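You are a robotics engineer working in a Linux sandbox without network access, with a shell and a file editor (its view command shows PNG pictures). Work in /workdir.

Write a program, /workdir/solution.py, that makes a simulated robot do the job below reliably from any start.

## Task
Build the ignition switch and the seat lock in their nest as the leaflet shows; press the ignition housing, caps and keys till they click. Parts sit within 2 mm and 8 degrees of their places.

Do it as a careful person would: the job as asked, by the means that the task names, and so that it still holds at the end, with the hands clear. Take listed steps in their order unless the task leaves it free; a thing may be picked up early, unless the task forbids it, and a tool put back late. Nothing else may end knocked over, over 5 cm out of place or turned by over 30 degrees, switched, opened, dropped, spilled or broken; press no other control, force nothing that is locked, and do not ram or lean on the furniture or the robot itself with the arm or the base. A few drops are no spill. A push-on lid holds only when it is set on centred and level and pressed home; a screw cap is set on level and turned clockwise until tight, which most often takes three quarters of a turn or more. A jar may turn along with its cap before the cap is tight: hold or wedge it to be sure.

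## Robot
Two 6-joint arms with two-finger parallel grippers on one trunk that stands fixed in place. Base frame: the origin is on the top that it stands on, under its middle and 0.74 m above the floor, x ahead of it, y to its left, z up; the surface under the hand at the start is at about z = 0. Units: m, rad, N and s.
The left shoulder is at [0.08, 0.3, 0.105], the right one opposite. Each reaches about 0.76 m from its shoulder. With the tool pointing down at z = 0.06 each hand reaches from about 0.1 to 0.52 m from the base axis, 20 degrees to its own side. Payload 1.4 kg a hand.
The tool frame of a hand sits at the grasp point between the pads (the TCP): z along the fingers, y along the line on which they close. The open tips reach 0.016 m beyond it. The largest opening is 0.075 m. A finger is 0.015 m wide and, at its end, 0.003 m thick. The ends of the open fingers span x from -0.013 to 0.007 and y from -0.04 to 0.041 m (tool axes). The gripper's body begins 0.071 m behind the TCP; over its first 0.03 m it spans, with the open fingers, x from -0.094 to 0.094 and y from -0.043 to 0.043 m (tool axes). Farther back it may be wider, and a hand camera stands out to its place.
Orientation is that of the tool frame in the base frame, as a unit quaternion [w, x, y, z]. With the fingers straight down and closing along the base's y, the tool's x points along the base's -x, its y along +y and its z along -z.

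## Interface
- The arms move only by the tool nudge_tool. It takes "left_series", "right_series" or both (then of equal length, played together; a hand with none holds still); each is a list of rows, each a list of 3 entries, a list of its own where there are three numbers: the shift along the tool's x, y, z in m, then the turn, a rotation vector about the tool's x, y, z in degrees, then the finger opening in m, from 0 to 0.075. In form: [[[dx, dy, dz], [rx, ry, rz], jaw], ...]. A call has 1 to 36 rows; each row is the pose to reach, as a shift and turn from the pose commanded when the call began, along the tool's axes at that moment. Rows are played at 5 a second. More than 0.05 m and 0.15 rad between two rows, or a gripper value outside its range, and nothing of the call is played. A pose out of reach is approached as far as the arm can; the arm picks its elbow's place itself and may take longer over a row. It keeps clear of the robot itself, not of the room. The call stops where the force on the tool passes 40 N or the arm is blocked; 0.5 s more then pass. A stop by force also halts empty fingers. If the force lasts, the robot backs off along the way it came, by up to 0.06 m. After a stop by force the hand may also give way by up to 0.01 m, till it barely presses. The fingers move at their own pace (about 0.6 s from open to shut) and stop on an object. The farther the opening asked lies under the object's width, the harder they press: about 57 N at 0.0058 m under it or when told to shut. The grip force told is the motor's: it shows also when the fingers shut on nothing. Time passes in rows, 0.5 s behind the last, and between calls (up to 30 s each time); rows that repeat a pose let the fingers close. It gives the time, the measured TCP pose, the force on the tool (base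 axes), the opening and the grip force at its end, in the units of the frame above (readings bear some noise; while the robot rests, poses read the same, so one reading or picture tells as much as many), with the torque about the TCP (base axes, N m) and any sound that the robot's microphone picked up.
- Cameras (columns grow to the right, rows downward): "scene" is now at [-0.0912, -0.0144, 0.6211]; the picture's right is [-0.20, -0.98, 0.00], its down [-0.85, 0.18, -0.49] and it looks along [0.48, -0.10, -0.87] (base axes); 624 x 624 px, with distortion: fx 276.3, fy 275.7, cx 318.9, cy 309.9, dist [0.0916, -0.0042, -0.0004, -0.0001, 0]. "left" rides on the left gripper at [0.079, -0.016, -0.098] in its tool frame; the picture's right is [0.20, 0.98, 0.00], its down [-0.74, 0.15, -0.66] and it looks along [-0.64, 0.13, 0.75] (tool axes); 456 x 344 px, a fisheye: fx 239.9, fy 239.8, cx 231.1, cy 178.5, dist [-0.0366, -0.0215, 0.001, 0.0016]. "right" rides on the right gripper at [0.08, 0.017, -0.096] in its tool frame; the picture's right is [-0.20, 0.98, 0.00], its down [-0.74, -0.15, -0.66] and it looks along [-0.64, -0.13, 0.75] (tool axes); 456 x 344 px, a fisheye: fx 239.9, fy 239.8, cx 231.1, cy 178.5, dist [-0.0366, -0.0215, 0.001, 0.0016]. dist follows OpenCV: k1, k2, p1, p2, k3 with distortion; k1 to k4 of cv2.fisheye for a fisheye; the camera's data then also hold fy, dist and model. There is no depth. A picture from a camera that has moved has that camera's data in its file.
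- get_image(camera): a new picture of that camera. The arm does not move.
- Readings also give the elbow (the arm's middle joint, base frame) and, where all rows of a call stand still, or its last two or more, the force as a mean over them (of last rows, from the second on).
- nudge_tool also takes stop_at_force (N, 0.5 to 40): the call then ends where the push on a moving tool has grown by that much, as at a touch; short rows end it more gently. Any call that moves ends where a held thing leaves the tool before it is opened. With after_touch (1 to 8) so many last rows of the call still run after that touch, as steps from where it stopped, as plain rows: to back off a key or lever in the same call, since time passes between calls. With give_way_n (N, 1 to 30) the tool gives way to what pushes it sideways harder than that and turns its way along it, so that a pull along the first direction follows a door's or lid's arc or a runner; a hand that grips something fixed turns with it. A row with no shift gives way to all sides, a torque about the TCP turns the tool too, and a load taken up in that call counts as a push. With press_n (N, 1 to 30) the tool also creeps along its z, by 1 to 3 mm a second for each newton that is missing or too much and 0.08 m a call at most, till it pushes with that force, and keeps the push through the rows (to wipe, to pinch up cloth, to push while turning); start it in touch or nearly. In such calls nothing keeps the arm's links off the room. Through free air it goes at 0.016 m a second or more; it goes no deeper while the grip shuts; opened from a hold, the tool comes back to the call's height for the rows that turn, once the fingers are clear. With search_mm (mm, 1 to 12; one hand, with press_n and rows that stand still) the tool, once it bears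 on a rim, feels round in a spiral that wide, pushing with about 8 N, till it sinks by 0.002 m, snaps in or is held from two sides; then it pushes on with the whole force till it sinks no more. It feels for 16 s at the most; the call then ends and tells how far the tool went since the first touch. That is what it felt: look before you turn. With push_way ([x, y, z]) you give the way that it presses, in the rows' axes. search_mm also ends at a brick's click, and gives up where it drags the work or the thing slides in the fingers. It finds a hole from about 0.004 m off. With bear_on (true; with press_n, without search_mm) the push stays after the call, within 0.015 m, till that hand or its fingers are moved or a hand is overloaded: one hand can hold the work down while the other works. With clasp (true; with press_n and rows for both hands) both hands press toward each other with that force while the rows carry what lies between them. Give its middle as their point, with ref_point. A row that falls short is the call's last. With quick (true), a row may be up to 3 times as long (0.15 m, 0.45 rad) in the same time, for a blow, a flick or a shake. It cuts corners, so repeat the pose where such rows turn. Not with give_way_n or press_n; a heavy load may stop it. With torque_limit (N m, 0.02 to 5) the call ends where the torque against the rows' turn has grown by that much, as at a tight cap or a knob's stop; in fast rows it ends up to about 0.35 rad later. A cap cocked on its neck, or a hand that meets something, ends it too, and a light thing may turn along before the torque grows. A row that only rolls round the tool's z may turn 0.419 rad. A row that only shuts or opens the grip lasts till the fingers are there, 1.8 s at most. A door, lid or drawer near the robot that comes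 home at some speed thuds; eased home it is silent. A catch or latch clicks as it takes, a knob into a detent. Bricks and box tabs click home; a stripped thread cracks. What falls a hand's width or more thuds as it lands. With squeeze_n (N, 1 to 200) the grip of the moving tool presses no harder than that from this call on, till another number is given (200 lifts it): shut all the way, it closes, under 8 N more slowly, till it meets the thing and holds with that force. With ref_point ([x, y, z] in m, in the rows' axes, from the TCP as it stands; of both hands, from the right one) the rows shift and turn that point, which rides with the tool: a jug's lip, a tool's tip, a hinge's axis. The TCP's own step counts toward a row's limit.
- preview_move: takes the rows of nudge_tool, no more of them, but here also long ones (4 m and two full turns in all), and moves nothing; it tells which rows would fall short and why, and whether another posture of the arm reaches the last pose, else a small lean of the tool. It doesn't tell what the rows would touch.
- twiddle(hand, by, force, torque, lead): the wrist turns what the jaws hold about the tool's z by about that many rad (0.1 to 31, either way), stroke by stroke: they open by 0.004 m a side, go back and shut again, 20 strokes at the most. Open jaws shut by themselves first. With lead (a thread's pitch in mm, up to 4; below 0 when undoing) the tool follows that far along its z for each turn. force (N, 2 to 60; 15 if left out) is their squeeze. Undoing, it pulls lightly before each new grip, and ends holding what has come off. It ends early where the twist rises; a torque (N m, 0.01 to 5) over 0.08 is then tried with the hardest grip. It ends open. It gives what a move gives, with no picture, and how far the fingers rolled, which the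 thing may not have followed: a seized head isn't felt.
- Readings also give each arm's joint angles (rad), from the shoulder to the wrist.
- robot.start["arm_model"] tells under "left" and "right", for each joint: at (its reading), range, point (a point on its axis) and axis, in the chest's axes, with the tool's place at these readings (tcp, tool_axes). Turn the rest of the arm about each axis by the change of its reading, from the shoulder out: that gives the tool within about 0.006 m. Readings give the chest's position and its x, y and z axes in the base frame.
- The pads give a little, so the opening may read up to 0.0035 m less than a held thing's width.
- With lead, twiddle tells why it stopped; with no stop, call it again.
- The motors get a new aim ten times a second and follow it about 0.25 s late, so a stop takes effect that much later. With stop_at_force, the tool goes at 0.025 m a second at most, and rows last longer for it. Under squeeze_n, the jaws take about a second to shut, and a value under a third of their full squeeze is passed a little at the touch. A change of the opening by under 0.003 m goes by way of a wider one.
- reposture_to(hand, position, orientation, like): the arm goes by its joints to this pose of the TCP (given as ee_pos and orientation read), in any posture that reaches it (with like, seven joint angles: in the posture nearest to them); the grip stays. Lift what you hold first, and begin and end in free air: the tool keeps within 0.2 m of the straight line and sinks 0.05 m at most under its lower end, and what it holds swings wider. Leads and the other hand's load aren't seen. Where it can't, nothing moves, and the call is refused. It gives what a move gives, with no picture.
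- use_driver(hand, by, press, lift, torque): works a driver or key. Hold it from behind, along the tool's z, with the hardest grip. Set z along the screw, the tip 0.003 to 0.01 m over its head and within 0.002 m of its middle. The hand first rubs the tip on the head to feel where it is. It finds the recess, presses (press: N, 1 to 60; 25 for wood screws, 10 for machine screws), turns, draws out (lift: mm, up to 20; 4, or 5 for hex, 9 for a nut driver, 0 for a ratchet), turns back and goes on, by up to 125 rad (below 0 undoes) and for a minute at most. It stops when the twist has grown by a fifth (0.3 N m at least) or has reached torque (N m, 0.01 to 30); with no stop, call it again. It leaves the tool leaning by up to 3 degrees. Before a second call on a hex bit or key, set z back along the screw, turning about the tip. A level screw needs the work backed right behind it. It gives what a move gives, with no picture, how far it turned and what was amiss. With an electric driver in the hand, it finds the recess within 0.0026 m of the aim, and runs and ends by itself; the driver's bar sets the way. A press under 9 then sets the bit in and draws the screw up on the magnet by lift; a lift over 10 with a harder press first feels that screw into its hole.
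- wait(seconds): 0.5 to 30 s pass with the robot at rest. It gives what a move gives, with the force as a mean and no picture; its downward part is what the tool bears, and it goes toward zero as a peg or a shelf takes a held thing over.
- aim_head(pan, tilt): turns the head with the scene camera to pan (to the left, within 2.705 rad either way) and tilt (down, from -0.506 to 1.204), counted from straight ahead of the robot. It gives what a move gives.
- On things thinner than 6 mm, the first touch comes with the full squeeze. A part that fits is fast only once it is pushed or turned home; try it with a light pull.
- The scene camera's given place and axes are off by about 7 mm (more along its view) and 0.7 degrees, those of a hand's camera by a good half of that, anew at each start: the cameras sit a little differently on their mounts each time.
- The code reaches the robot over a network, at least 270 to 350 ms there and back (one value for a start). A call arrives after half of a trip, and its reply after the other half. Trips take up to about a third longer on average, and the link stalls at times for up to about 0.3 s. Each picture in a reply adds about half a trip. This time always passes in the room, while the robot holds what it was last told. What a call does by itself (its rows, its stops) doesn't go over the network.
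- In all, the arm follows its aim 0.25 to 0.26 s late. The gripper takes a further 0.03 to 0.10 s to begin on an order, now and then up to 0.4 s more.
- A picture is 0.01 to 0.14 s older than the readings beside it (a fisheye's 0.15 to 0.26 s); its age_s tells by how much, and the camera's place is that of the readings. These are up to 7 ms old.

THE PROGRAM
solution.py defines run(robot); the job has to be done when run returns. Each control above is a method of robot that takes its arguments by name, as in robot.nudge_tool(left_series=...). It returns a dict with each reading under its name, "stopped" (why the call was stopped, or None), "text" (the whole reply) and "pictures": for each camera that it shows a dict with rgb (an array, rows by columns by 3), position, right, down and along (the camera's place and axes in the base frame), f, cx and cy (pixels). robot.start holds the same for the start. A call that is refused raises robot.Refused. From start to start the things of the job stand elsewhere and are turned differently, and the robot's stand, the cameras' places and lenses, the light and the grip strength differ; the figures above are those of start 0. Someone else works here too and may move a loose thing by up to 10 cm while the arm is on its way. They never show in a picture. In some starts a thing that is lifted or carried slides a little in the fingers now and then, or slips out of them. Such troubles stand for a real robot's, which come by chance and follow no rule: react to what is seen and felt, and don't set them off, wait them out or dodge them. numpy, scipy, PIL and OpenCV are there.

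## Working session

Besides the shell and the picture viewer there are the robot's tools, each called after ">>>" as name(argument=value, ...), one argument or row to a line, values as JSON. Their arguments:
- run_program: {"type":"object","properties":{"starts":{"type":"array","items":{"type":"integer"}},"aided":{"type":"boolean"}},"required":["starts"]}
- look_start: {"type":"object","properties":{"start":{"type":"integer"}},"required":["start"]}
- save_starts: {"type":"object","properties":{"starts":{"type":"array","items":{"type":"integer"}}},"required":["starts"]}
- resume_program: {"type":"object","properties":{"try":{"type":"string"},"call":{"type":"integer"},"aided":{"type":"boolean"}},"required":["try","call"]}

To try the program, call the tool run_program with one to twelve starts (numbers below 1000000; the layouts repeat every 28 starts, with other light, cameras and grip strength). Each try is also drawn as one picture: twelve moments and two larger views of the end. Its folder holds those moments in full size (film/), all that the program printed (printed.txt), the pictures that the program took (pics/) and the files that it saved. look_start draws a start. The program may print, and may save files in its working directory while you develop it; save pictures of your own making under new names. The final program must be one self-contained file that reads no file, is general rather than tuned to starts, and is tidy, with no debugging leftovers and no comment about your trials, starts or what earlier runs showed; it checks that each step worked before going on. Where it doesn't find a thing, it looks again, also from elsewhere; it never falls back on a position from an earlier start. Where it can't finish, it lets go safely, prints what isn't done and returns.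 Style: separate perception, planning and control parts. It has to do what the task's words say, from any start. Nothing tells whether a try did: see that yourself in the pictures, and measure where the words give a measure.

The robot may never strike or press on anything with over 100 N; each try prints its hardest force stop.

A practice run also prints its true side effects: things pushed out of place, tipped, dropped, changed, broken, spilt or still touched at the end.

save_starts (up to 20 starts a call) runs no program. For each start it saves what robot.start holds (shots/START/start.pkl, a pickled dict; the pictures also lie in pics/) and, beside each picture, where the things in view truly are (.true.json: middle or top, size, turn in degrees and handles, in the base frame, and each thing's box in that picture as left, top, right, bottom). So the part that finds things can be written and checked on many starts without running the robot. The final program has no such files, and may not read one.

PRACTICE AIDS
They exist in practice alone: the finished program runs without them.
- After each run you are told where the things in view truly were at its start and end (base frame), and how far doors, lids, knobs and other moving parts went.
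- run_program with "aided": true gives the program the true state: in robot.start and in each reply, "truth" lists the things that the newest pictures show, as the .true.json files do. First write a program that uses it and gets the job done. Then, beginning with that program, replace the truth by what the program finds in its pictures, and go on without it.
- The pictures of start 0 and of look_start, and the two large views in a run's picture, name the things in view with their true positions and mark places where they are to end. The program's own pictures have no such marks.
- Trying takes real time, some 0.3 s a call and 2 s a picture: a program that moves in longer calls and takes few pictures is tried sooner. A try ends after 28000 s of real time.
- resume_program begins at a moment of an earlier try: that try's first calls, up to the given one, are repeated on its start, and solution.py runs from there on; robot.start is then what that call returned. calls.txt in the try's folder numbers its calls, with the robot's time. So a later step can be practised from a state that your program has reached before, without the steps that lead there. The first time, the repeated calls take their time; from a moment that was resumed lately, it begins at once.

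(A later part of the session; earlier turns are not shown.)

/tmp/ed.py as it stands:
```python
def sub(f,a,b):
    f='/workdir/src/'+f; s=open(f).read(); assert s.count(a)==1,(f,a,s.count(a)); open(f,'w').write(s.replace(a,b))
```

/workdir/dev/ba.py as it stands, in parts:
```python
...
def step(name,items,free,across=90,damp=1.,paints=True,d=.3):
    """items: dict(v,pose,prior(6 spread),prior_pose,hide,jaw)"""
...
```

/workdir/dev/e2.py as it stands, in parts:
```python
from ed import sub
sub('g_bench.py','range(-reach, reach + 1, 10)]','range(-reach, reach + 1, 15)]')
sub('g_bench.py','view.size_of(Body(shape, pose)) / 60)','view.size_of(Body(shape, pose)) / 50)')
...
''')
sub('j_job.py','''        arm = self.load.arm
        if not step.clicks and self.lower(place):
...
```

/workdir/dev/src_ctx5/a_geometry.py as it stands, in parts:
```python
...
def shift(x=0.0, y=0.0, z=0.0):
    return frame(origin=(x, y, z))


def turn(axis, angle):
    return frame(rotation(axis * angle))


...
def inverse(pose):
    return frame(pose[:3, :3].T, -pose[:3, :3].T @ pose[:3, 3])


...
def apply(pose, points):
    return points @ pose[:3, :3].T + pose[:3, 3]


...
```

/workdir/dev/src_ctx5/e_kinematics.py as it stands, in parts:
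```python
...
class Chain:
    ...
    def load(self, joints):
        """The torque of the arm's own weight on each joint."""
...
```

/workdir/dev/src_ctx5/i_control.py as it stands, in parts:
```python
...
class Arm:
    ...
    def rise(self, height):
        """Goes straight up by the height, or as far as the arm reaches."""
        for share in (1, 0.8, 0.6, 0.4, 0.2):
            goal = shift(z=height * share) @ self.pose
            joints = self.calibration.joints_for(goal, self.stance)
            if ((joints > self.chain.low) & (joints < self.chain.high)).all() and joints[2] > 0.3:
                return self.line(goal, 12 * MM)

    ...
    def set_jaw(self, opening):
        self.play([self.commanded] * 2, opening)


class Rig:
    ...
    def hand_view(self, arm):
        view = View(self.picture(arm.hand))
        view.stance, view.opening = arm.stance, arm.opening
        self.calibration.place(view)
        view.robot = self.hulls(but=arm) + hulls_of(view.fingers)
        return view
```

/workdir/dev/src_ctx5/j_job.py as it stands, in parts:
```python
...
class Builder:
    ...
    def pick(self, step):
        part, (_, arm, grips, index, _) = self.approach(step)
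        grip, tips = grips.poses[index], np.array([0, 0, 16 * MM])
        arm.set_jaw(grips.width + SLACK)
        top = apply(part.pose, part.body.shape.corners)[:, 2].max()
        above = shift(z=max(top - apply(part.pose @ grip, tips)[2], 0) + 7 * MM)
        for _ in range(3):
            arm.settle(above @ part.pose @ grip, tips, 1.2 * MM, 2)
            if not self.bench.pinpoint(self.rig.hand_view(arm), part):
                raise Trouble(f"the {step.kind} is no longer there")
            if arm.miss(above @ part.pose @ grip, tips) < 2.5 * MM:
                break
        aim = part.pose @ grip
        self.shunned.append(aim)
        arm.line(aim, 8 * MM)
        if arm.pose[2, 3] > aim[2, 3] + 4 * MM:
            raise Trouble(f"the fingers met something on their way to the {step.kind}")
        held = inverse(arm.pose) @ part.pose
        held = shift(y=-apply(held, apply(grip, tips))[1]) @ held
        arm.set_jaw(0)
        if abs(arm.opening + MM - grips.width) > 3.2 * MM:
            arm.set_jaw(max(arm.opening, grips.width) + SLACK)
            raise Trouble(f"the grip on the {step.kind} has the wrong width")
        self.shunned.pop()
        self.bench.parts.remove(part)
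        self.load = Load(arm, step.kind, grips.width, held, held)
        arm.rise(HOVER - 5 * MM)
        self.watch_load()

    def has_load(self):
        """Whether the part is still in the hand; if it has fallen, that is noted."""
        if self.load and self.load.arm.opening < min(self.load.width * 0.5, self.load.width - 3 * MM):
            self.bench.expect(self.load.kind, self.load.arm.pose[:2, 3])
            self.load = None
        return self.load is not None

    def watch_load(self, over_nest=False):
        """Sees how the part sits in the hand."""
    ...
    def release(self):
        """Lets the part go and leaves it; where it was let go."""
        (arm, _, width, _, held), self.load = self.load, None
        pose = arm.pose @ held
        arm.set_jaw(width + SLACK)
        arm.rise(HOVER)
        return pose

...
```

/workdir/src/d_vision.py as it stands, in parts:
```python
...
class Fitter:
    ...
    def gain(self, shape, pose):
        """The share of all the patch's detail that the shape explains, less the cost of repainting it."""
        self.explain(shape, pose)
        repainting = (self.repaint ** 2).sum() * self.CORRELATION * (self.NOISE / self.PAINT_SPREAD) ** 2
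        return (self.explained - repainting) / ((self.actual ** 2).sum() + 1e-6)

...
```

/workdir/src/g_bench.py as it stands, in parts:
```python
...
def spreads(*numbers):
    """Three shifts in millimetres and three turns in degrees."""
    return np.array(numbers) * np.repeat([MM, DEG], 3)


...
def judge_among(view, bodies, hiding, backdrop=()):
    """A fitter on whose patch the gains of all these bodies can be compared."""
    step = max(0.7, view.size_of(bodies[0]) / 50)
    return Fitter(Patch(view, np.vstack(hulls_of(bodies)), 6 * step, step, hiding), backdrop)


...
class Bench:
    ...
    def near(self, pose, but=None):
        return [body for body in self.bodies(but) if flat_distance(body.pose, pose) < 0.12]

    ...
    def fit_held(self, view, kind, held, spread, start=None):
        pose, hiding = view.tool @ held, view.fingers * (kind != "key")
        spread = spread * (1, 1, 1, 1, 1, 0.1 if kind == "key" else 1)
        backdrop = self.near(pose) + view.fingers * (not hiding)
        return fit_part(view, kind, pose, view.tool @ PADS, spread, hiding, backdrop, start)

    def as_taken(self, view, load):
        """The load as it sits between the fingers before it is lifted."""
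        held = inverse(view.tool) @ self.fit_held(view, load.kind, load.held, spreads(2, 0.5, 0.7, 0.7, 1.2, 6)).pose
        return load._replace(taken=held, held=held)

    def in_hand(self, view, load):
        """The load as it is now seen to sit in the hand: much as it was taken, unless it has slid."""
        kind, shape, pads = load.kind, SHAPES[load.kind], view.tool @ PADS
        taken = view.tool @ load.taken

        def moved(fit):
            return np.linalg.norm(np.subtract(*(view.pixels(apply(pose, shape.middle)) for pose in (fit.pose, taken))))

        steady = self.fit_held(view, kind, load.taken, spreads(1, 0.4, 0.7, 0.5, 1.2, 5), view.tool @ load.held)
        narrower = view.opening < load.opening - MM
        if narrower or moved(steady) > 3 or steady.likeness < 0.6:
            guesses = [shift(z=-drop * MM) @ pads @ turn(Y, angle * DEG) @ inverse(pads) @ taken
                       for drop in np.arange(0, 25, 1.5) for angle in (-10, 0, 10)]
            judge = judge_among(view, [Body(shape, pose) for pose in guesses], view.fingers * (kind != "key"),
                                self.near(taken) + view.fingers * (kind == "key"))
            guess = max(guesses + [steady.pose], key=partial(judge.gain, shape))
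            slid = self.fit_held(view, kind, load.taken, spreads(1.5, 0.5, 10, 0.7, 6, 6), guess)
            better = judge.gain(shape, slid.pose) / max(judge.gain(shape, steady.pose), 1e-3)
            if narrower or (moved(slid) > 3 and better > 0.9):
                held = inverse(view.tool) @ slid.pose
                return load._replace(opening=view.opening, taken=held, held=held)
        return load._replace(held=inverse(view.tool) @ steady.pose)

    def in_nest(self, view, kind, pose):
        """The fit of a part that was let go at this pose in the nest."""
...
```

```bash
cd /workdir; cat src/d_vision.py; cat dev/r1.py dev/snaps.py
```

```text
# ======================================================================== perception: pictures

def blur(image, sigma):
    return cv2.GaussianBlur(image, (0, 0), sigma).reshape(image.shape)


def sample(image, pixels):
    return cv2.remap(image, pixels.astype(np.float32), None, cv2.INTER_LINEAR)


class View:
    """One picture: its lens, its camera's pose, and its colours as tones against the mat."""

    GLARE = 1.8         # highlights are cut off at this multiple of the mat's colour
    HAND_ROWS = 262     # the gripper's body fills a hand camera's picture below this row

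    def __init__(self, picture):
        u, _, vt = np.linalg.svd(np.array([picture["right"], picture["down"], picture["along"]]).T)
        self.pose = frame(u @ vt, picture["position"])
        self.focal = np.array([picture["f"], picture["fy"]])
        self.centre = np.array([picture["cx"], picture["cy"]])
        self.rgb = np.asarray(picture["rgb"], np.float32)
        self.valid = np.ones(self.rgb.shape[:2], np.float32)
        k, angle = picture["dist"], np.linspace(0, 1.15, 600)
        if picture["model"] == "fisheye":
            radius = angle * np.polyval([k[3], k[2], k[1], k[0], 1], angle ** 2)
            self.valid[self.rgb.max(2) < 3] = 0
            self.valid[self.HAND_ROWS:] = 0
        else:
            angle = angle[angle < 1.0]
            radius = np.tan(angle) * np.polyval([k[4], k[1], k[0], 1], np.tan(angle) ** 2)
        self.lens = angle, radius
        self.fingers, self.robot = [], []
        self.mat = self._mat_colour()
        light = np.minimum(self.rgb / self.mat, self.GLARE) ** 2
        self.tones = np.dstack([(light.mean(2) - 1) / 2, light[..., 0] - light[..., 2]]).astype(np.float32)

    def _mat_colour(self):
        colours = self.rgb[::4, ::4][self.valid[::4, ::4] > 0]
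        blueness = (colours[:, 2] - colours[:, 0]) / (colours.sum(1) + 60)
        return np.median(colours[blueness > np.percentile(blueness, 95) - 0.03], axis=0)

    @property
    def eye(self):
        return self.pose[:3, 3]

    def pixels(self, points):
        seen = apply(inverse(self.pose), points)
        off_axis = np.hypot(seen[..., 0], seen[..., 1]) + 1e-12
        radius = np.interp(np.arctan2(off_axis, seen[..., 2]), *self.lens, right=3)
        return seen[..., :2] * (radius / off_axis)[..., None] * self.focal + self.centre

    def rays(self, pixels):
        flat = (pixels - self.centre) / self.focal
        radius = np.hypot(flat[..., 0], flat[..., 1]) + 1e-12
        angle = np.interp(radius, *self.lens[::-1])
        seen = np.concatenate([flat * (np.sin(angle) / radius)[..., None], np.cos(angle)[..., None]], -1)
        return seen @ self.pose[:3, :3].T

    def on_level(self, pixels, height):
        rays = self.rays(pixels)
        return self.eye + rays * (height - self.eye[2]) / np.minimum(rays[..., 2:], -1e-3)

    def size_of(self, body):
        """How many pixels across the body appears."""
        return np.ptp(self.pixels(apply(body.pose, body.shape.corners)), axis=0).max()

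    def shows(self, point, border=0):
        u, v = self.pixels(point)
        rows, columns = self.valid.shape
        return border <= u < columns - border and border <= v < rows - border and self.valid[int(v), int(u)] > 0


class Patch:
    """The part of a view round some points, on a grid of the given step."""

    def __init__(self, view, points, margin, step, hiding=()):
        pixels = view.pixels(points)
        size = np.array(view.valid.shape[::-1])
        self.low = np.clip(pixels.min(0) - margin, -20, size - 10)
        self.step, self.view = step, view
        high = np.clip(pixels.max(0) + margin, self.low + 12 * step, size + 20)
        self.grid = np.dstack(np.meshgrid(*(np.arange(a, b, step) for a, b in zip(self.low, high))))
        self.rays = view.rays(self.grid).astype(np.float32)
        self.tones = sample(blur(view.tones, 0.45 * step) if step > 1.2 else view.tones, self.grid)
        valid = sample(view.valid, self.grid) > 0.99
        for body in hiding:
            valid &= body.shape.render(body.pose, view.eye, self.rays)[1] < 0
        self.valid = cv2.erode(valid.astype(np.float32), np.ones((2 * int(np.ceil(2 / step)) + 1,) * 2))

    def detail(self, image, sigma):
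        """The image less its surroundings, judged from the valid pixels alone."""
        valid = self.valid[..., None]
        return (image - blur(image * valid, sigma) / (blur(valid, sigma) + 1e-3)) * valid


Match = namedtuple("Match", "score pose")


def best_match(view, shape, poses, reach, hiding=(), across=28):
    """Slides a rendering of each pose over the view by up to reach pixels; the best one.

    The score is 1 for a perfect likeness.  The pose is moved sideways as seen from the camera.
    """
    points = np.vstack([apply(pose, shape.corners) for pose in poses])
    step = max(0.8, view.size_of(Body(shape, poses[0])) / across)
    model = Patch(view, points, 5 * step, step)
    model.valid[:] = 1
    slack = int(np.ceil(reach / step))
    seen = Patch(view, points, (5 + slack) * step, step, hiding)
    actual = seen.detail(blur(seen.tones, 0.6), 4)
    if any(a < m for a, m in zip(actual.shape, model.tones.shape)):
        return Match(-1, poses[0])
    power = (actual ** 2).sum(2)
    best = Match(-1, poses[0])
    for pose in poses:
        _, face, tones = shape.render(pose, view.eye, model.rays)
        support = cv2.dilate((face >= 0).astype(np.float32), np.ones((5, 5)))
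        expected = model.detail(blur(tones, np.hypot(0.6, 0.8 / step)), 4) * support[..., None]
        energy = (expected ** 2).sum(2)
        shared, found, visible = (cv2.matchTemplate(a, b, cv2.TM_CCORR)
                                  for a, b in ((actual, expected), (power, support), (seen.valid, energy)))
        score = 2 * shared / (found + visible + 0.2 * (energy.sum() - visible) + 1e-6)
        _, top, _, where = cv2.minMaxLoc(score)
        if top > best.score:
            middle = apply(pose, shape.middle)
            ray = view.rays(view.pixels(middle) + seen.low - model.low + np.array(where) * step)
            moved = view.eye + ray * np.linalg.norm(middle - view.eye) - middle
            best = Match(top, frame(origin=moved) @ pose)
    return best


Fit = namedtuple("Fit", "pose information likeness visible")


class Fitter:
    """Fits a shape's pose to a patch, in front of known bodies; each face's tone may differ from its paint."""

    SHARPNESS = 0.8         # blur of the lens, in pixels
    SURROUND = 3.0          # tones are compared with their surroundings over so many grid steps
    PAINT_SPREAD = 0.2
    SHEEN = 0.4             # how much a tone may vary across its face, against the paint's spread
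    NOISE = 0.02
    CORRELATION = 12        # so many neighbouring pixels count as one reading

    def __init__(self, patch, backdrop=()):
        self.patch = patch
        self.sigma = np.hypot(0.6, self.SHARPNESS / patch.step)
        self.actual = patch.detail(blur(patch.tones, 0.6), self.SURROUND)
        along_u, along_v = np.gradient(patch.rays, axis=1), np.gradient(patch.rays, axis=0)
        area = (np.cross(along_u, along_v) * patch.rays).sum(2, keepdims=True) + 1e-12
        self.dual = np.cross(along_v, patch.rays) / area, np.cross(patch.rays, along_u) / area
        size = patch.valid.shape
        self.far_depth, self.far_face = np.full(size, 9, np.float32), np.full(size, -1)
        self.far_tones = np.zeros((*size, 2), np.float32)
        for number, body in enumerate(backdrop, 1):
            depth, face, tones = body.shape.render(body.pose, patch.view.eye, patch.rays)
            nearer = depth < self.far_depth
            self.far_depth[nearer], self.far_tones[nearer] = depth[nearer], tones[nearer]
            self.far_face[nearer] = face[nearer] + 200 * number

    def _layers(self, face):
        """For each face that matters its mask, and for the larger ones two ramps across it."""
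        counts = np.bincount(face[self.used] + 1, minlength=2)[1:]
        self.faces = np.argsort(-counts)[:min(30, max(1, (counts >= 3).sum()))]
        masks = (face[..., None] == self.faces).astype(np.float32)
        layers, large = [masks], masks[..., :max(1, min(12, (counts >= 30).sum()))]
        for ramp in np.indices(face.shape, np.float32)[..., None]:
            area = large.sum((0, 1)) + 1e-6
            ramp = (ramp - (ramp * large).sum((0, 1)) / area) * large
            layers.append(ramp * self.SHEEN / np.sqrt((ramp ** 2).sum((0, 1)) / area + 1))
        return np.dstack(layers)

    def explain(self, shape, pose):
        """Renders the shape and chooses the faces' tones; keeps what the pose step needs."""
        patch = self.patch
        depth, face, tones = shape.render(pose, patch.view.eye, patch.rays)
        self.body = (face >= 0) & (depth < self.far_depth + 0.3 * MM)
        self.depth = np.where(self.body, depth, 9).astype(np.float32)
        covered = cv2.dilate(((face >= 0) & ~self.body).astype(np.float32), np.ones((3, 3)))
        self.used = cv2.dilate(self.body.astype(np.float32), np.ones((5, 5))) * patch.valid > covered
        tones = np.where(self.body[..., None], tones, self.far_tones)
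        layers = blur(np.dstack([tones, self._layers(np.where(self.body, face, self.far_face))]), self.sigma)
        detail = patch.detail(layers, self.SURROUND)[self.used]
        actual, self.basis = self.actual[self.used], detail[:, 2:]
        stiffness = np.eye(self.basis.shape[1]) * self.CORRELATION * (self.NOISE / self.PAINT_SPREAD) ** 2
        self.weight = np.ones(len(actual), np.float32)
        for _ in range(2):
            self.inverse = np.linalg.inv((self.basis.T * self.weight) @ self.basis + stiffness)
            self.repaint = self.inverse @ ((self.basis.T * self.weight) @ (actual - detail[:, :2]))
            self.residual = actual - detail[:, :2] - self.basis @ self.repaint
            error = (self.residual ** 2).sum(1)
            self.noise = np.median(np.append(error, 0)) + self.NOISE ** 2 / 4
            self.weight = 1 / (1 + error / (9 * self.noise))
        self.image = (layers[..., :2] + layers[..., 2:] @ self.repaint).astype(np.float32)
        behind = self.far_tones + (self.far_face[..., None] == self.faces) @ self.repaint[:len(self.faces)]
        self.behind = blur(behind.astype(np.float32), self.sigma)
        bare = ((actual - patch.detail(self.behind, self.SURROUND)[self.used]) ** 2).sum()
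        self.explained = bare - error.sum()
        self.likeness = self.explained / (bare + 1e-6)

    def gain(self, shape, pose):
        """The share of all the patch's detail that the shape explains, less the cost of repainting it."""
        self.explain(shape, pose)
        repainting = (self.repaint ** 2).sum() * self.CORRELATION * (self.NOISE / self.PAINT_SPREAD) ** 2
        return (self.explained - repainting) / ((self.actual ** 2).sum() + 1e-6)

    def slopes(self, pose):
        """How the used pixels change with a twist of the pose in its own axes."""
        patch = self.patch
        depth = cv2.erode(self.depth, np.ones((5, 5)))[..., None]
        free = 1 - blur(self.body.astype(np.float32), self.sigma)[..., None]
        pull = sum((np.gradient(self.image, axis=axis) - free * np.gradient(self.behind, axis=axis))[..., None]
                   * (dual / depth)[:, :, None] for axis, dual in zip((1, 0), self.dual)) @ pose[:3, :3]
        points = apply(inverse(pose), patch.view.eye + patch.rays * np.minimum(depth, 1))
        slopes = -np.concatenate([pull, np.cross(points[:, :, None], pull)], -1)
        slopes = slopes.reshape(*depth.shape[:2], 12).astype(np.float32)
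        return patch.detail(slopes, self.SURROUND)[self.used].reshape(-1, 2, 6)

    def normal_equations(self, slopes):
        matrix, vector = 0, 0
        for channel in range(2):
            weighted = slopes[:, channel].T.astype(float) * self.weight
            coupling = weighted @ self.basis
            matrix += weighted @ slopes[:, channel] - coupling @ self.inverse @ coupling.T
            vector += weighted @ self.residual[:, channel]
        scale = 1 / (self.noise * self.CORRELATION)
        return matrix * scale, vector * scale


def fit_pose(view, shape, pose, spread, hiding=(), backdrop=(), start=None, across=(30, 70), misfit=np.zeros((6, 6))):
    """Refines a pose that is known to within spread (six numbers, or a covariance, in its own axes).

    The misfit is the covariance of the errors in turn and distance that remain in any picture because the
    shape is not exact; they leave the shape's place in the picture as it is.
    """
    prior = np.linalg.inv(spread if np.ndim(spread) == 2 else np.diag(np.square(spread)))
    found = pose if start is None else start
    for size in across:
        step = max(0.6, view.size_of(Body(shape, found)) / size)
        fitter = Fitter(Patch(view, apply(found, shape.corners), 7 * step, step, hiding), backdrop)
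        for _ in range(4):
            fitter.explain(shape, found)
            matrix, vector = fitter.normal_equations(fitter.slopes(found))
            sideways = np.vstack([skew(apply(inverse(found), view.eye) - shape.middle), np.zeros((3, 3))])
            in_place = np.eye(6) - sideways @ np.linalg.pinv(sideways.T @ matrix @ sideways, 1e-9) @ sideways.T @ matrix
            trust = np.linalg.inv(np.eye(6) + matrix @ in_place @ misfit @ in_place.T)
            matrix, vector = trust @ matrix, trust @ vector
            change = np.linalg.solve(matrix + prior, vector - prior @ untwist(inverse(pose) @ found))
            found = found @ twist(change)
            if change @ (matrix + prior) @ change < 0.5:
                break
    visible = (fitter.body * fitter.patch.valid).sum() / (fitter.body.sum() + 1)
    return Fit(found, matrix, fitter.likeness, visible)
# regression of pinpoint / in_hand / in_nest against truth; usage r1.py what runs-pattern tag
from snaps import *
import mods,multiprocessing as mp
def refresh(b):
    for n,(s,p) in list(b.fixtures.items()): b.fixtures[n]=Body(SHAPES[n],p)
    b.built=[Body(SHAPES[st.kind],x.pose) for st,x in zip(STEPS,b.built)]
    return b
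def err(v,k,pose):
    T=[t for t in v.truth if t[0]==k]
    if not T: return None
    c=apply(pose,SHAPES[k].middle); t=min(T,key=lambda t:np.linalg.norm(t[3]-c))
    return [*((c-t[3])/MM),wrap(heading(pose[:,0])-heading(t[1][:,0]),2*np.pi/SYMMETRY[k])/DEG*(SYMMETRY[k]<9),tilt_of(pose)/DEG-t[2]]
def one(a):
    what,run=a; out=[]; F=[]; fp=mods.fit_pose
    def f2(*a,**k): F.append(fp(*a,**k)); return F[-1]
    mods.fit_pose=f2; last=None
    for name,b,v,args in snaps(run,[what,'pinpoint'] if what=='in_hand' else [what]):
        refresh(b); t0=time.process_time()
        if name!=what: last=None; continue
        if what=='pinpoint': p=args[0]; ok=b.pinpoint(v,p); k,pose=p.kind,p.pose
        if what=='in_hand':
            l=args[0] if last is None else last; first=last is None and run<'016' and v.opening>l.opening-MM; F.clear(); last=b.as_taken(v,l) if first else b.in_hand(v,l); ok=first or last.taken is l.taken; k,pose=l.kind,v.tool@last.held
        if what=='in_nest': k=args[0]; f=b.in_nest(v,*args); ok=True; pose=f.pose
        e=err(v,k,pose)
        if e: out.append((run,v.n,k,ok,max(f.likeness for f in F[-2:]) if what=='in_hand' else F[-1].likeness,np.linalg.norm(pose[:2,3]),time.process_time()-t0,e))
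    mods.fit_pose=fp
    return out
if __name__=='__main__':
    what=sys.argv[1]
    with mp.Pool(2) as P: R=sum(P.map(one,[(what,r) for r in runs(sys.argv[2])],1),[])
    pickle.dump(R,open('/tmp/r1_%s_%s.pkl'%(what,sys.argv[3]),'wb'))
    for k in STOCK:
        S=[r for r in R if r[2]==k and (what!='in_hand' or r[5]<.06)]
        if not S: continue
        E=np.array([r[7] for r in S]); L=np.array([r[4] for r in S])
        print('%-17s n %2d notok %d like min %.2f med %.2f rms'%(k,len(S),sum(not r[3] for r in S),L.min(),np.median(L)),np.sqrt((E**2).mean(0)).round(1),'max',np.abs(E).max(0).round(1),'t %.1f'%np.mean([r[6] for r in S]))
from y import *
import rec,cam,glob,os
from geom import overlay
class _U(pickle.Unpickler):
    def find_class(s,m,n):
        if n=='Load': return _L
        return super().find_class(m,n)
class _L(Load):
    def __new__(c,*a): return Load(*a) if len(a)==len(Load._fields) else Load(*a[:3],a[2]-2*MM,*a[3:])
def snaps(run,names=None):
    L=rec.read(run)
    off=0
    with open(f'/workdir/runs/{run}/snap.pk','rb') as f:
        while True:
            try: name,bench,m,args,truth,nest=_U(f).load()
            except Exception: return
            if names and name not in names: continue
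            v=View(L[m['n']-off][2]['pictures'][m['stance'].hand]); v.__dict__.update(m); bench.calibration.place(v); v.run=run
            v.truth=[(KIND[t['name']],nest@axis_of(t),t['tilt'],apply(nest,np.array(t['centre']))) for t in (truth or []) if t['name'] in KIND]
            yield name,bench,v,args
def runs(pat): return sorted(os.path.basename(r) for r in glob.glob('/workdir/runs/'+pat) if os.path.exists(r+'/snap.pk'))
def show_fit(v,shape,pose,hiding,backdrop,across=80,size=230):
    step=max(.6,v.size_of(Body(shape,pose))/across); f=Fitter(Patch(v,apply(pose,shape.corners),7*step,step,hiding),backdrop); f.explain(shape,pose)
    R=np.zeros_like(f.actual); R[f.used]=f.residual; M=np.zeros_like(R); M[f.used]=f.actual[f.used]-f.residual
    g=lambda a:cv2.resize(np.clip(128+a[...,0]*500,0,255).astype(np.uint8),(size*a.shape[1]//max(a.shape),size*a.shape[0]//max(a.shape)),interpolation=cv2.INTER_NEAREST)
    pad=lambda a:np.dstack([np.pad(a,((0,size-a.shape[0]),(0,size-a.shape[1])))]*3)
    return [overlay(v,shape,pose,size)]+[pad(g(a)) for a in (f.actual,M,R)],f.likeness
```

```bash
cd /workdir/dev; cat > /tmp/e1.py <<'EOF'
from ed import sub
sub('g_bench.py','''        narrower = view.opening < load.opening - MM
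        if narrower or moved(steady) > 3 or steady.likeness < 0.6:
            guesses = [shift(z=-drop * MM) @ pads @ turn(Y, angle * DEG) @ inverse(pads) @ taken
                       for drop in np.arange(0, 25, 1.5) for angle in (-10, 0, 10)]
            judge = judge_among(view, [Body(shape, pose) for pose in guesses], view.fingers * (kind != "key"),
                                self.near(taken) + view.fingers * (kind == "key"))
            guess = max(guesses + [steady.pose], key=partial(judge.gain, shape))
            slid = self.fit_held(view, kind, load.taken, spreads(1.5, 0.5, 10, 0.7, 6, 6), guess)
            better = judge.gain(shape, slid.pose) / max(judge.gain(shape, steady.pose), 1e-3)
            if narrower or (moved(slid) > 3 and better > 0.9):
                held = inverse(view.tool) @ slid.pose
                return load._replace(opening=view.opening, taken=held, held=held)
        return load._replace(held=inverse(view.tool) @ steady.pose)
''','''        narrower = view.opening < load.opening - MM
        start = steady.pose if moved(steady) > 3 else None
        if narrower or steady.likeness < 0.45:
            guesses = [shift(z=-drop * MM) @ pads @ turn(Y, angle * DEG) @ inverse(pads) @ taken
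                       for drop in np.arange(0, 25, 1.5) for angle in (-10, 0, 10)]
            judge = judge_among(view, [Body(shape, pose) for pose in guesses], view.fingers * (kind != "key"),
                                self.near(taken) + view.fingers * (kind == "key"))
            guess = max(guesses + [steady.pose], key=partial(judge.gain, shape))
            if narrower or judge.gain(shape, guess) > 1.5 * judge.gain(shape, steady.pose):
                start = guess
        if start is None:
            return load._replace(held=inverse(view.tool) @ steady.pose)
        held = inverse(view.tool) @ self.fit_held(view, kind, load.taken, spreads(1.5, 0.5, 10, 0.7, 6, 6), start).pose
        return load._replace(opening=view.opening, taken=held, held=held)
''')
sub('j_job.py','''        held = inverse(arm.pose) @ part.pose
        held = shift(y=-apply(held, apply(grip, tips))[1]) @ held
''','''        tips_on_part = apply(grip, tips)
        astray = apply(inverse(arm.pose) @ part.pose, tips_on_part) - tips
        held = shift(*astray * (1, 0, 1)) @ inverse(grip)
''')
sub('j_job.py','''        self.load = Load(arm, step.kind, grips.width, held, held)
        arm.rise(HOVER - 5 * MM)
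        self.watch_load()
''','''        self.load = self.bench.as_taken(self.rig.hand_view(arm), Load(arm, step.kind, grips.width, arm.opening, held, held))
        arm.rise(HOVER - 5 * MM)
        if arm.opening < self.load.opening - MM:
            self.watch_load()
''')
sub('j_job.py','self.load.arm.opening < min(self.load.width * 0.5, self.load.width - 3 * MM):','self.load.arm.opening < 2.5 * MM:')
sub('j_job.py','''        (arm, _, width, _, held), self.load = self.load, None
        pose = arm.pose @ held
        arm.set_jaw(width + SLACK)
''','''        load, arm, self.load = self.load, self.load.arm, None
        pose = arm.pose @ load.held
        arm.set_jaw(load.width + SLACK)
''')
EOF
python /tmp/e1.py; export OMP_NUM_THREADS=1; python r1.py in_hand '015*' b; cat r2.py; grep -h 'opening' ../runs/015*/dbg.txt | sort | uniq -c | sort -k3 -n | awk '{printf "%s:%s ",$3,$1}'
```

```text
contact block     n 31 notok 0 like min 0.82 med 0.90 rms [0.5 0.8 1.2 1.  0.5] max [1.1 1.9 1.9 2.8 0.9] t 0.2
ignition housing  n 26 notok 0 like min 0.73 med 0.90 rms [0.6 1.3 2.3 1.  0.7] max [1.3 2.8 6.1 2.1 2.8] t 0.2
seat housing      n 36 notok 1 like min 0.56 med 0.76 rms [  4.2   0.5   0.7 119.4   0.6] max [  6.9   1.2   1.7 179.9   1.8] t 0.2
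barrel            n 33 notok 0 like min 0.80 med 0.87 rms [0.8 1.1 1.1 3.5 1.2] max [1.9 2.6 1.9 7.8 1.9] t 0.6
black cap         n 16 notok 0 like min 0.72 med 0.97 rms [0.7 0.7 0.6 0.  0.5] max [1.3 1.4 1.1 0.  0.9] t 0.2
silver cap        n 15 notok 0 like min 0.55 med 0.63 rms [0.4 0.4 0.4 0.  0.7] max [1.  0.9 0.7 0.  0.9] t 0.2
key               n 27 notok 0 like min 0.58 med 0.91 rms [0.9 0.5 0.8 0.5 0.6] max [1.5 1.1 1.3 0.9 1. ] t 0.1
import pickle,sys,numpy as np
np.set_printoptions(precision=1,suppress=True)
what,k,thr=sys.argv[1],sys.argv[2],float(sys.argv[3]); tags=sys.argv[4:]
RR=[pickle.load(open('/tmp/r1_%s_%s.pkl'%(what,t),'rb')) for t in tags]
for rs in zip(*RR):
    if rs[0][2].startswith(k) and any(np.abs(np.array(r[7])/[1,1,1,3,2]).max()>thr or r[4]<.5 or not r[3] for r in rs):
        print(rs[0][0][9:],rs[0][1],'d%.0f'%(rs[0][5]*1e3),*['| %s %.2f %s'%('' if r[3] else 'NOT',r[4],np.array(r[7])) for r in rs])
opening):1 0.0:1 5.3:1 5.4:6 5.5:2 5.7:1 13.0:1 13.2:2 13.3:3 13.4:4 13.5:4 13.6:1 19.3:1 19.8:1 20.4:1 20.5:1 20.6:2 20.7:2 20.8:1 21.1:1 22.6:1 22.7:1 22.8:3 22.9:2 23.0:1 26.1:1 26.3:2 26.4:2 26.5:2 26.6:2 26.8:2 26.9:5 27.1:1 28.6:1 28.7:1 37.4:2 37.6:4 37.7:5 37.8:5 37.9:1 38.0:1 38.1:2 
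```

```bash
cd /workdir/runs; ls -d 015*; for s in 16 26 27; do d=$(ls -d 015*_$s 2>/dev/null || ls -d 015*$s); echo "--- $d"; grep -v 'sight\|pinpoint\|look at\|examine' $d/dbg.txt | cut -c1-150 | tail -n +3 | head -60; done 2>&1 | head -150; cat ../dev/q6.py; cat ../dev/rec.py
```

```text
015_start0
015_start12
015_start14
015_start16
015_start17
015_start19
015_start20
015_start21
015_start23
015_start26
015_start27
015_start9
--- 015_start16
== contact block call 24 74s
 grip left cost 7.3 lean 40 STOPOVER 156s
  opening 28.6
  in hand #47 [0.51, 0.15]  [-0.8 -0.4  0.1  0.5 -2.3  3.1] {err [1.3 1.4 0.4] yaw -4 tilt 3/1} T [-2.3  1.6 18.7]
  in hand #49 [0.65, 0.17]  [ 0.5  0.5  0.3 -0.8  1.7 -4.9] {err [-0.8  1.3  1.7] yaw 1 tilt 1/1} T [-0.2  1.5 19.6]
  in hand #53 [0.59, 0.33]  [ 0.1  0.1 -0.2 -0.1 -0.2 -0.7] {err [-1.1  2.3  1.5] yaw 1 tilt 3/3} T [-0.8  1.  19.8]
 aligned [ 1.  -0.2  2.   0.3 -0.3  0.8] 191s
  lowered True [0.3 1.3 1.5 0.2 0.  0. ]
 grip left cost 0.6 lean 0  211s
  opening 37.8
  in hand #67 [0.88, 0.89]  [-0.5  0.4 -0.1  0.2  0.1  0.5] {err [1.4 1.7 0.3] yaw -0 tilt 1/0} T [ 2.1  1.8 14.8]
  in hand #69 [0.96, 0.96]  [ 0.1 -0.2 -0.  -0.2  0.5 -0.2] {err [ 0.6 -0.2 -1.1] yaw 0 tilt 0/1} T [ 0.7 -0.5 13.4]
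  in hand #73 [0.89, 0.85]  [-0.2  0.3 -0.  -0.1 -0.6  0.2] {err [ 0.8 -0.7 -1.4] yaw -0 tilt 0/1} T [ 1.  -0.4 13.1]
  in hand #77 [0.85, 0.63]  [-0.2 -0.1  0.   0.2  0.2  1.1] {err [ 0.6 -1.4 -1.3] yaw -2 tilt 0/1} T [ 1.7 -0.2 13.2]
  in hand #81 [0.88, 0.88]  [ 0.1 -0.   0.  -0.  -0.1 -0.5] {err [ 0.9 -0.8 -1.2] yaw -1 tilt 0/1} T [ 1.1 -0.6 13.3]
 aligned [-0.7  1.3  8.3  0.   0.1  0.4] 257s
  lowered True [ 0.3 -0.8  1.1 -0.3 -0.2  0. ]
 inserted True [ 0.3 -0.8  1.1 -0.3 -0.2  0. ] 260s
  in nest #85 0.92 vis 1.00 [ 0.4  0.1 -0.8  0.3  0.4 -0.6] {err [ 0.   0.1 -1.2] yaw -1 tilt 0/0}
== ignition housing call 85 264s
 grip right cost 0.3 lean 0  278s
  opening 19.3
  in hand #96 [0.2, 0.59] SLID [ 2.9  0.8  9.1  0.4 -7.6  1. ] {err [-1.  -4.9 12.7] yaw -0 tilt 7/0} T [-0.9 -1.1 31.4]
  in hand #98 [0.82, 0.43]  [-0.1  0.1  1.8  0.   1.   0. ] {err [ 0.3 -3.4 10.4] yaw 0 tilt 1/6} T [-1.1  0.1 30.4]
  in hand #102 [0.58, 0.8] SLID [-4.6 -0.6  6.4  0.  -0.2 -0.1] {err [ 0.1 -0.8  2. ] yaw 0 tilt 1/0} T [-1.9  0.2 28.8]
  in hand #104 [0.94, 0.8]  [ 0.  -0.1  0.7 -0.   1.   0.4] {err [ 0.2 -1.3  2.8] yaw -0 tilt 1/1} T [-2.4 -0.  30.3]
  in hand #108 [0.94, 0.92]  [-0.3 -0.  -0.   0.  -0.6 -0.4] {err [ 0.6 -1.2  2.7] yaw -1 tilt 1/1} T [-2.7  0.3 30.2]
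 aligned [-0.5 -0.  10.2  0.5  0.5  0.5] 316s
  [109 320s] stopped in row 2 (right hand): it sank and bears again, or is held from two sides; the commanded pose is now the measured one {'the right
 inserted True [ 0.1 -1.4  2.6  0.5  0.   0.5] 321s
  in nest #113 0.93 vis 0.97 [ 0.2  0.   0.6 -0.3  0.1 -0.6] {err [0.2 0.1 0.1] yaw -2 tilt 0/0}
== seat lock housing call 113 324s
 grip right cost 0.5 lean 0  333s
!! seat lock housing: the grip on the seat housing has the wrong width; trying again
 grip right cost 0.7 lean 0  352s
  opening 20.4
  in hand #133 [0.69, 0.74]  [-0.2 -0.4  0.2 -0.1 -0.  -5. ] {err [-2.9  0.5  0.8] yaw -11 tilt 1/3} T [ 0.7 -0.1 17.8]
  [134 372s] stopped in row 9 (right hand): the held thing left the tool; the commanded pose is now the measured one 
!! seat lock housing: stopped in row 9 (right hand): the held thing left the tool; the commanded pose is now the measured one; trying again
survey ['nest', 'leaflet', 'barrel stand', 'key holder'] 2 [[-62, -250], [340, -365]]
survey ['nest', 'leaflet', 'barrel stand', 'key holder'] 2 [[-62, -250]]
!! seat lock housing: no grip on the seat housing can be reached; trying again
survey ['nest', 'leaflet', 'barrel stand', 'key holder'] 2 [[-62, -250], [340, -365]]
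!! seat lock housing: no grip on the seat housing can be reached; trying again
survey ['nest', 'leaflet', 'barrel stand', 'key holder'] 2 [[-62, -250]]
survey ['nest', 'leaflet', 'barrel stand', 'key holder'] 2 [[-62, -250], [338, -365]]
!! seat lock housing: no grip on the seat housing can be reached; trying again
survey ['nest', 'leaflet', 'barrel stand', 'key holder'] 2 [[-62, -250], [340, -365]]
survey ['nest', 'leaflet', 'barrel stand', 'key holder'] 2 [[-62, -250], [340, -365]]
  [209 669s]  {'left hand out of reach, approached as far as the arm can': "row 6 (row 6: the arm would meet the robot's body; short by 0.026 m and 0.
!! seat lock housing: the left arm fell short; trying again
  [210 670s]  {'left hand out of reach, approached as far as the arm can': "row 1 (row 1: the arm would meet the robot's body; short by 0.005 m and 0.
!! Stopped: the left arm fell short.  Not done: seat lock housing, ignition barrel, seat lock barrel, black cap, silver cap, ignition key, seat lock k
END 682s
--- 015_start26
== contact block call 24 73s
 grip left cost 4.7 lean 0 STOPOVER 158s
  opening 37.6
  in hand #49 [0.9, 0.89]  [-1.1  0.  -0.1 -0.   0.3  0.2] {err [ 1.4 -0.4 -1.6] yaw 1 tilt 0/0} T [ 0.6  0.2 12.5]
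  in hand #51 [0.87, 0.88]  [0.  0.  0.  0.  0.1 0.2] {err [ 2.4 -1.4 -2.9] yaw 0 tilt 1/1} T [ 1.8  1.  11.4]
!! contact block: the part has slipped out; trying again
 grip left cost 29.5 lean 0 STOPOVER 216s
  opening 28.7
  in hand #70 [0.79, 0.82]  [-0.9  0.3  0.4  0.1 -0.8  0.3] {err [ 1.5 -1.2 -1.3] yaw 179 tilt 179/180} T [4.8 0.7 8.9]
  in hand #72 [0.76, 0.76]  [ 0.1 -0.  -0.1  0.  -0.2  0.2] {err [ 1.5 -0.9 -0.6] yaw 179 tilt 179/179} T [5.  0.8 9.5]
  in hand #76 [0.7, 0.73]  [ 0.8 -0.1 -0.5  0.  -0.   0.6] {err [ 2.  -0.7 -0.6] yaw 178 tilt 179/179} T [5.4 0.4 9.1]
 aligned [ 0.6  1.  -2.8  0.   0.1  0.9] 259s
  lowered True [-0.1  1.   0.7 -0.2  0.1  0. ]
 grip left cost 28.8 lean 0 STOPOVER 286s
  opening 38.1
  in hand #91 [0.93, 0.95]  [-1.4  0.   0.2  0.2 -0.   1.4] {err [ 2.4 -1.9 -1.3] yaw 179 tilt 180/180} T [ 2.8 -0.3  8.6]
  in hand #93 [0.89, 0.91]  [ 0.2  0.1 -0.2 -0.2  0.9 -1.3] {err [ 2.5 -1.  -0.7] yaw -179 tilt 179/179} T [2.4 1.5 9. ]
  in hand #97 [0.84, 0.85]  [ 0.2  0.  -0.1  0.1  0.1 -0.2] {err [ 2.7  0.3 -0.8] yaw -180 tilt 180/179} T [2.9 0.3 8.7]
  in hand #101 [0.83, 0.85]  [-0.2 -0.   0.2  0.  -0.4  0.2] {err [ 2.2 -0.3 -0.2] yaw -180 tilt 179/178} T [2.3 0.7 9.4]
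 aligned [ 0.3 -0.1 -2.3  0.6 -0.1  0.1] 338s
  lowered True [ 0.2  0.8  0.3  0.  -0.  -0.1]
 grip left cost 28.8 lean 0 STOPOVER 393s
  opening 38.0
  in hand #119 [0.89, 0.91]  [-0.7 -0.   0.4  0.1 -0.   0.9] {err [ 2.2  0.2 -0.5] yaw 180 tilt 179/180} T [ 2.7  0.1 10.2]
  in hand #121 [0.89, 0.9]  [ 0.1  0.1 -0.2 -0.2  0.9 -1. ] {err [ 2.5  0.3 -0.7] yaw -179 tilt 179/180} T [3.1 0.4 9.8]
  in hand #125 [0.84, 0.85]  [ 0.1  0.1 -0.1  0.  -0.4 -0.4] {err [ 2.   0.6 -1.1] yaw -180 tilt 179/179} T [2.8 0.1 9.2]
 aligned [ 0.4  0.1 -2.3  0.3  0.2 -0.6] 424s
  lowered True [-0.3  0.1  0.7  0.3 -0.2 -0.1]
 grip left cost 28.9 lean 0 STOPOVER 474s
  opening 37.8
  in hand #150 [0.94, 0.95]  [-1.9  0.1 -0.3  0.  -0.1  0.7] {err [ 2.6 -0.3 -0.8] yaw -179 tilt 179/180} T [3.2 1.  7.7]
  in hand #152 [0.92, 0.91]  [ 0.3  0.  -0.1  0.1  0.8  1.6] {err [ 2.6  0.7 -0.6] yaw 179 tilt 180/179} T [ 3.3 -1.1  7.9]
  in hand #156 [0.86, 0.87]  [ 0.1  0.1 -0.1  0.  -0.1  0.6] {err [ 1.8 -0.1 -0.9] yaw 179 tilt 179/178} T [ 2.7 -0.   7.5]
  in hand #160 [0.85, 0.85]  [ 0.2 -0.1 -0.2  0.   0.3 -0.4] {err [ 1.7 -0.7  0.2] yaw 178 tilt 180/178} T [2.9 0.5 8.4]
 aligned [-0.2  0.3 -1.6 -0.1 -0.  -0.2] 527s
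  lowered True [-0.2 -0.2 -0.3 -0.1 -0.  -0.2]
 grip left cost 28.9 lean 0 STOPOVER 574s
  opening 38.1
  in hand #179 [0.94, 0.95]  [-0.9  0.1  0.   0.1  0.1  0.6] {err [ 1.7 -0.6 -0.6] yaw -180 tilt 179/179} T [ 1.1  0.3 10.5]
  in hand #181 [0.95, 0.95]  [ 0.2  0.1 -0.1  0.1 -0.   0.9] {err [ 2.3 -2.2 -0.7] yaw 179 tilt 179/179} T [ 2.5 -0.7 10.3]
  in hand #185 [0.91, 0.92]  [ 0.1  0.1 -0.1 -0.2 -0.2 -1.2] {err [ 0.8 -1.8 -1.8] yaw 180 tilt 179/179} T [1.6 0.4 9.1]
 aligned [ 0.9  0.7 -2.6  0.   0.1 -1.1] 608s
  lowered True [-0.2  0.3  1.1 -0.1  0.1 -0.1]
 grip left cost 28.8 lean 0 STOPOVER 635s
  opening 37.9
  in hand #199 [0.91, 0.94]  [-1.   0.1  0.5 -0.1 -0.3 -0. ] {err [ 0.7 -1.3 -0.7] yaw 180 tilt 179/180} T [ 2.1  0.1 10.3]
  in hand #201 [0.88, 0.92]  [ 0.2 -0.1 -0.2  0.1  1.3  0.4] {err [ 1.7 -0.1  1.1] yaw 180 tilt 179/180} T [ 2.5 -0.3 11.9]
  in hand #203 [0.92, 0.92]  [ 0.1  0.1 -0.   0.1 -0.6  1.1] {err [ 1.5 -1.  -0.8] yaw 178 tilt 180/179} T [ 2.3 -0.9 10.1]
  in hand #207 [0.88, 0.89]  [ 0.2  0.  -0.3 -0.2  0.1 -1.7] {err [ 0.6 -1.  -0. ] yaw -180 tilt 179/179} T [ 2.3  0.  10.6]
 aligned [-0.1 -1.2 -3.3 -0.1 -0.1 -1.8] 681s
  lowered True [-0.3  0.1  0.2 -0.2 -0.1 -0.4]
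 grip left cost 28.8 lean 0 STOPOVER 708s
  [225 752s]  {'left hand out of reach, approached as far as the arm can': 'row 8 (row 8: joint 6 at its end (1 is at the shoulder); short by 0.003 m 
!! contact block: the left arm fell short; trying again
!! Stopped: the contact block could not be built in.  Not done: contact block, ignition housing, seat lock housing, ignition barrel, seat lock barrel,
END 760s
--- 015_start27
== contact block call 24 72s
 grip left cost 1.1 lean 10  185s
  opening 37.7
  in hand #55 [0.92, 0.92]  [-0.4  0.4 -0.4 -0.   0.5 -0. ] {err [2.6 1.4 1.4] yaw 0 tilt 0/0} T [-1.8 -1.9 16.3]
  in hand #57 [0.94, 0.94]  [-0.  -0.1 -0.1  0.1 -0.4  0.9] {err [ 0.2 -0.2 -1.5] yaw -1 tilt 1/1} T [ 0.7  0.2 13.6]
  in hand #61 [0.75, 0.77]  [ 0.4 -0.3 -0.3  0.2  0.7  0.6] {err [-0.5  0.1 -0.5] yaw -2 tilt 1/1} T [ 0.7  0.6 14.2]
 aligned [-0.   0.2  9.9  0.7  0.4 -0.6] 220s
  lowered False [ 0.7 -0.5  3.3  0.1 -0.   0.3]
  [63 240s]  {'the left tool went since the first touch': [-0.0003, 0.0005, -0.0036]}
 inserted True [-0.2 -0.7 -0.3 -1.5  0.3  0.5] 242s
  in nest #67 0.89 vis 1.00 [-0.1  0.  -0.7  0.2 -0.2  0.8] {err [ 0.4 -0.1 -1.3] yaw -0 tilt 0/0}
== ignition housing call 67 245s
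 grip left cost 0.3 lean 0  251s
  opening 26.3
  in hand #76 [0.67, 0.67]  [-0.4  0.1  0.3 -0.   0.2  1. ] {err [ 0.3 -0.7 -0.2] yaw -1 tilt 0/0} T [ 0.6  0.7 11. ]
  in hand #78 [0.93, 0.71]  [ 0.1  0.   0.   0.  -0.  -0.1] {err [-0.6 -1.1  0.1] yaw -1 tilt 0/0} T [ 1.1  0.9 11.3]
  in hand #82 [0.96, 0.64]  [-0.3  0.1  0.1  0.  -0.2 -0.9] {err [ 0.6 -0.7  0.2] yaw 1 tilt 0/0} T [ 0.8 -0.2 11.5]
 aligned [-0.4  0.2 11.7 -0.2 -0.2  1. ] 277s
  [83 282s] stopped in row 2 (left hand): it sank and bears again, or is held from two sides; the commanded pose is now the measured one {'the left to
 inserted True [ 0.4 -0.5 -0.2 -0.4 -0.3  1. ] 283s
  in nest #87 0.82 vis 1.00 [ 0.2  0.1  0.1 -0.3  0.2  0.1] {err [ 0.2  0.2 -0.4] yaw 0 tilt 0/0}
== seat lock housing call 87 287s
 grip right cost 0.8 lean 0  298s
  opening 0.0
!! seat lock housing: the part has slipped out; trying again
  [98 314s] stopped in row 1 (right hand): the held thing left the tool; the commanded pose is now the measured one 
!! Stopped: stopped in row 1 (right hand): the held thing left the tool; the commanded pose is now the measured one.  Not done: seat lock housing, ign
END 318s
from snaps import *
def calls(run,a,b):
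    L=rec.read(run); print(run)
    for n in range(a,min(b+1,len(L))):
        nm,kw,r=L[n]
        if nm=='get_image': continue
        h=kw.get('hand') or ('left' if 'left_series' in kw else 'right')
        print(' ',n,'%.0fs'%r['clock'],nm[:5],len(kw.get(h+'_series',[])),'jaw %.1f'%(kw[h+'_series'][-1][2]*1e3) if h+'_series' in kw else '',(np.array(r[h+'_ee_pos'])*1e3).round(),'open %.1f'%(r[h+'_opening']*1e3),r[h+'_grasp_force'],r[h+'_force'],(r['stopped'] or '')[:50],r.get('heard',''))
if __name__=='__main__': calls(sys.argv[1],int(sys.argv[2]),int(sys.argv[3]))
# logging wrapper round the robot (dev only)
import pickle,time,builtins,numpy as np
class Rec:
    def __init__(s,robot):
        s.r=robot; s.start=robot.start; s.Refused=robot.Refused; s.log=[]; s.truth=robot.start.get('truth'); s.n=0; s.npic=0; s.f=open('log.pk','wb'); s.dump('start',{},robot.start)
    def dump(s,name,kw,r):
        pickle.dump((name,kw,dict(r)),s.f); s.f.flush()
    def __getattr__(s,name):
        f=getattr(s.r,name)
        def g(**kw):
            r=f(**kw); s.n+=1; s.dump(name,kw,r)
            if r.get('truth'): s.truth=r['truth']
            known=('stopped','text','clock','pictures','truth','chest','head pan','taken','_ee_pos','_orientation','_force','_wrist_torque','_opening','_joint angles','_elbow','_mean force','joints allow','stops so far')
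            extra={k:v for k,v in r.items() if not any(w in k for w in known)}
            if r['stopped'] or extra: print('  [%d %.0fs]'%(s.n,r.get('clock',0)),r['stopped'] or '',extra or '')
            return r
        return g
def read(run):
    out=[]
    with open(f'/workdir/runs/{run}/log.pk','rb') as f:
        while True:
            try: out.append(pickle.load(f))
            except Exception: return out
```

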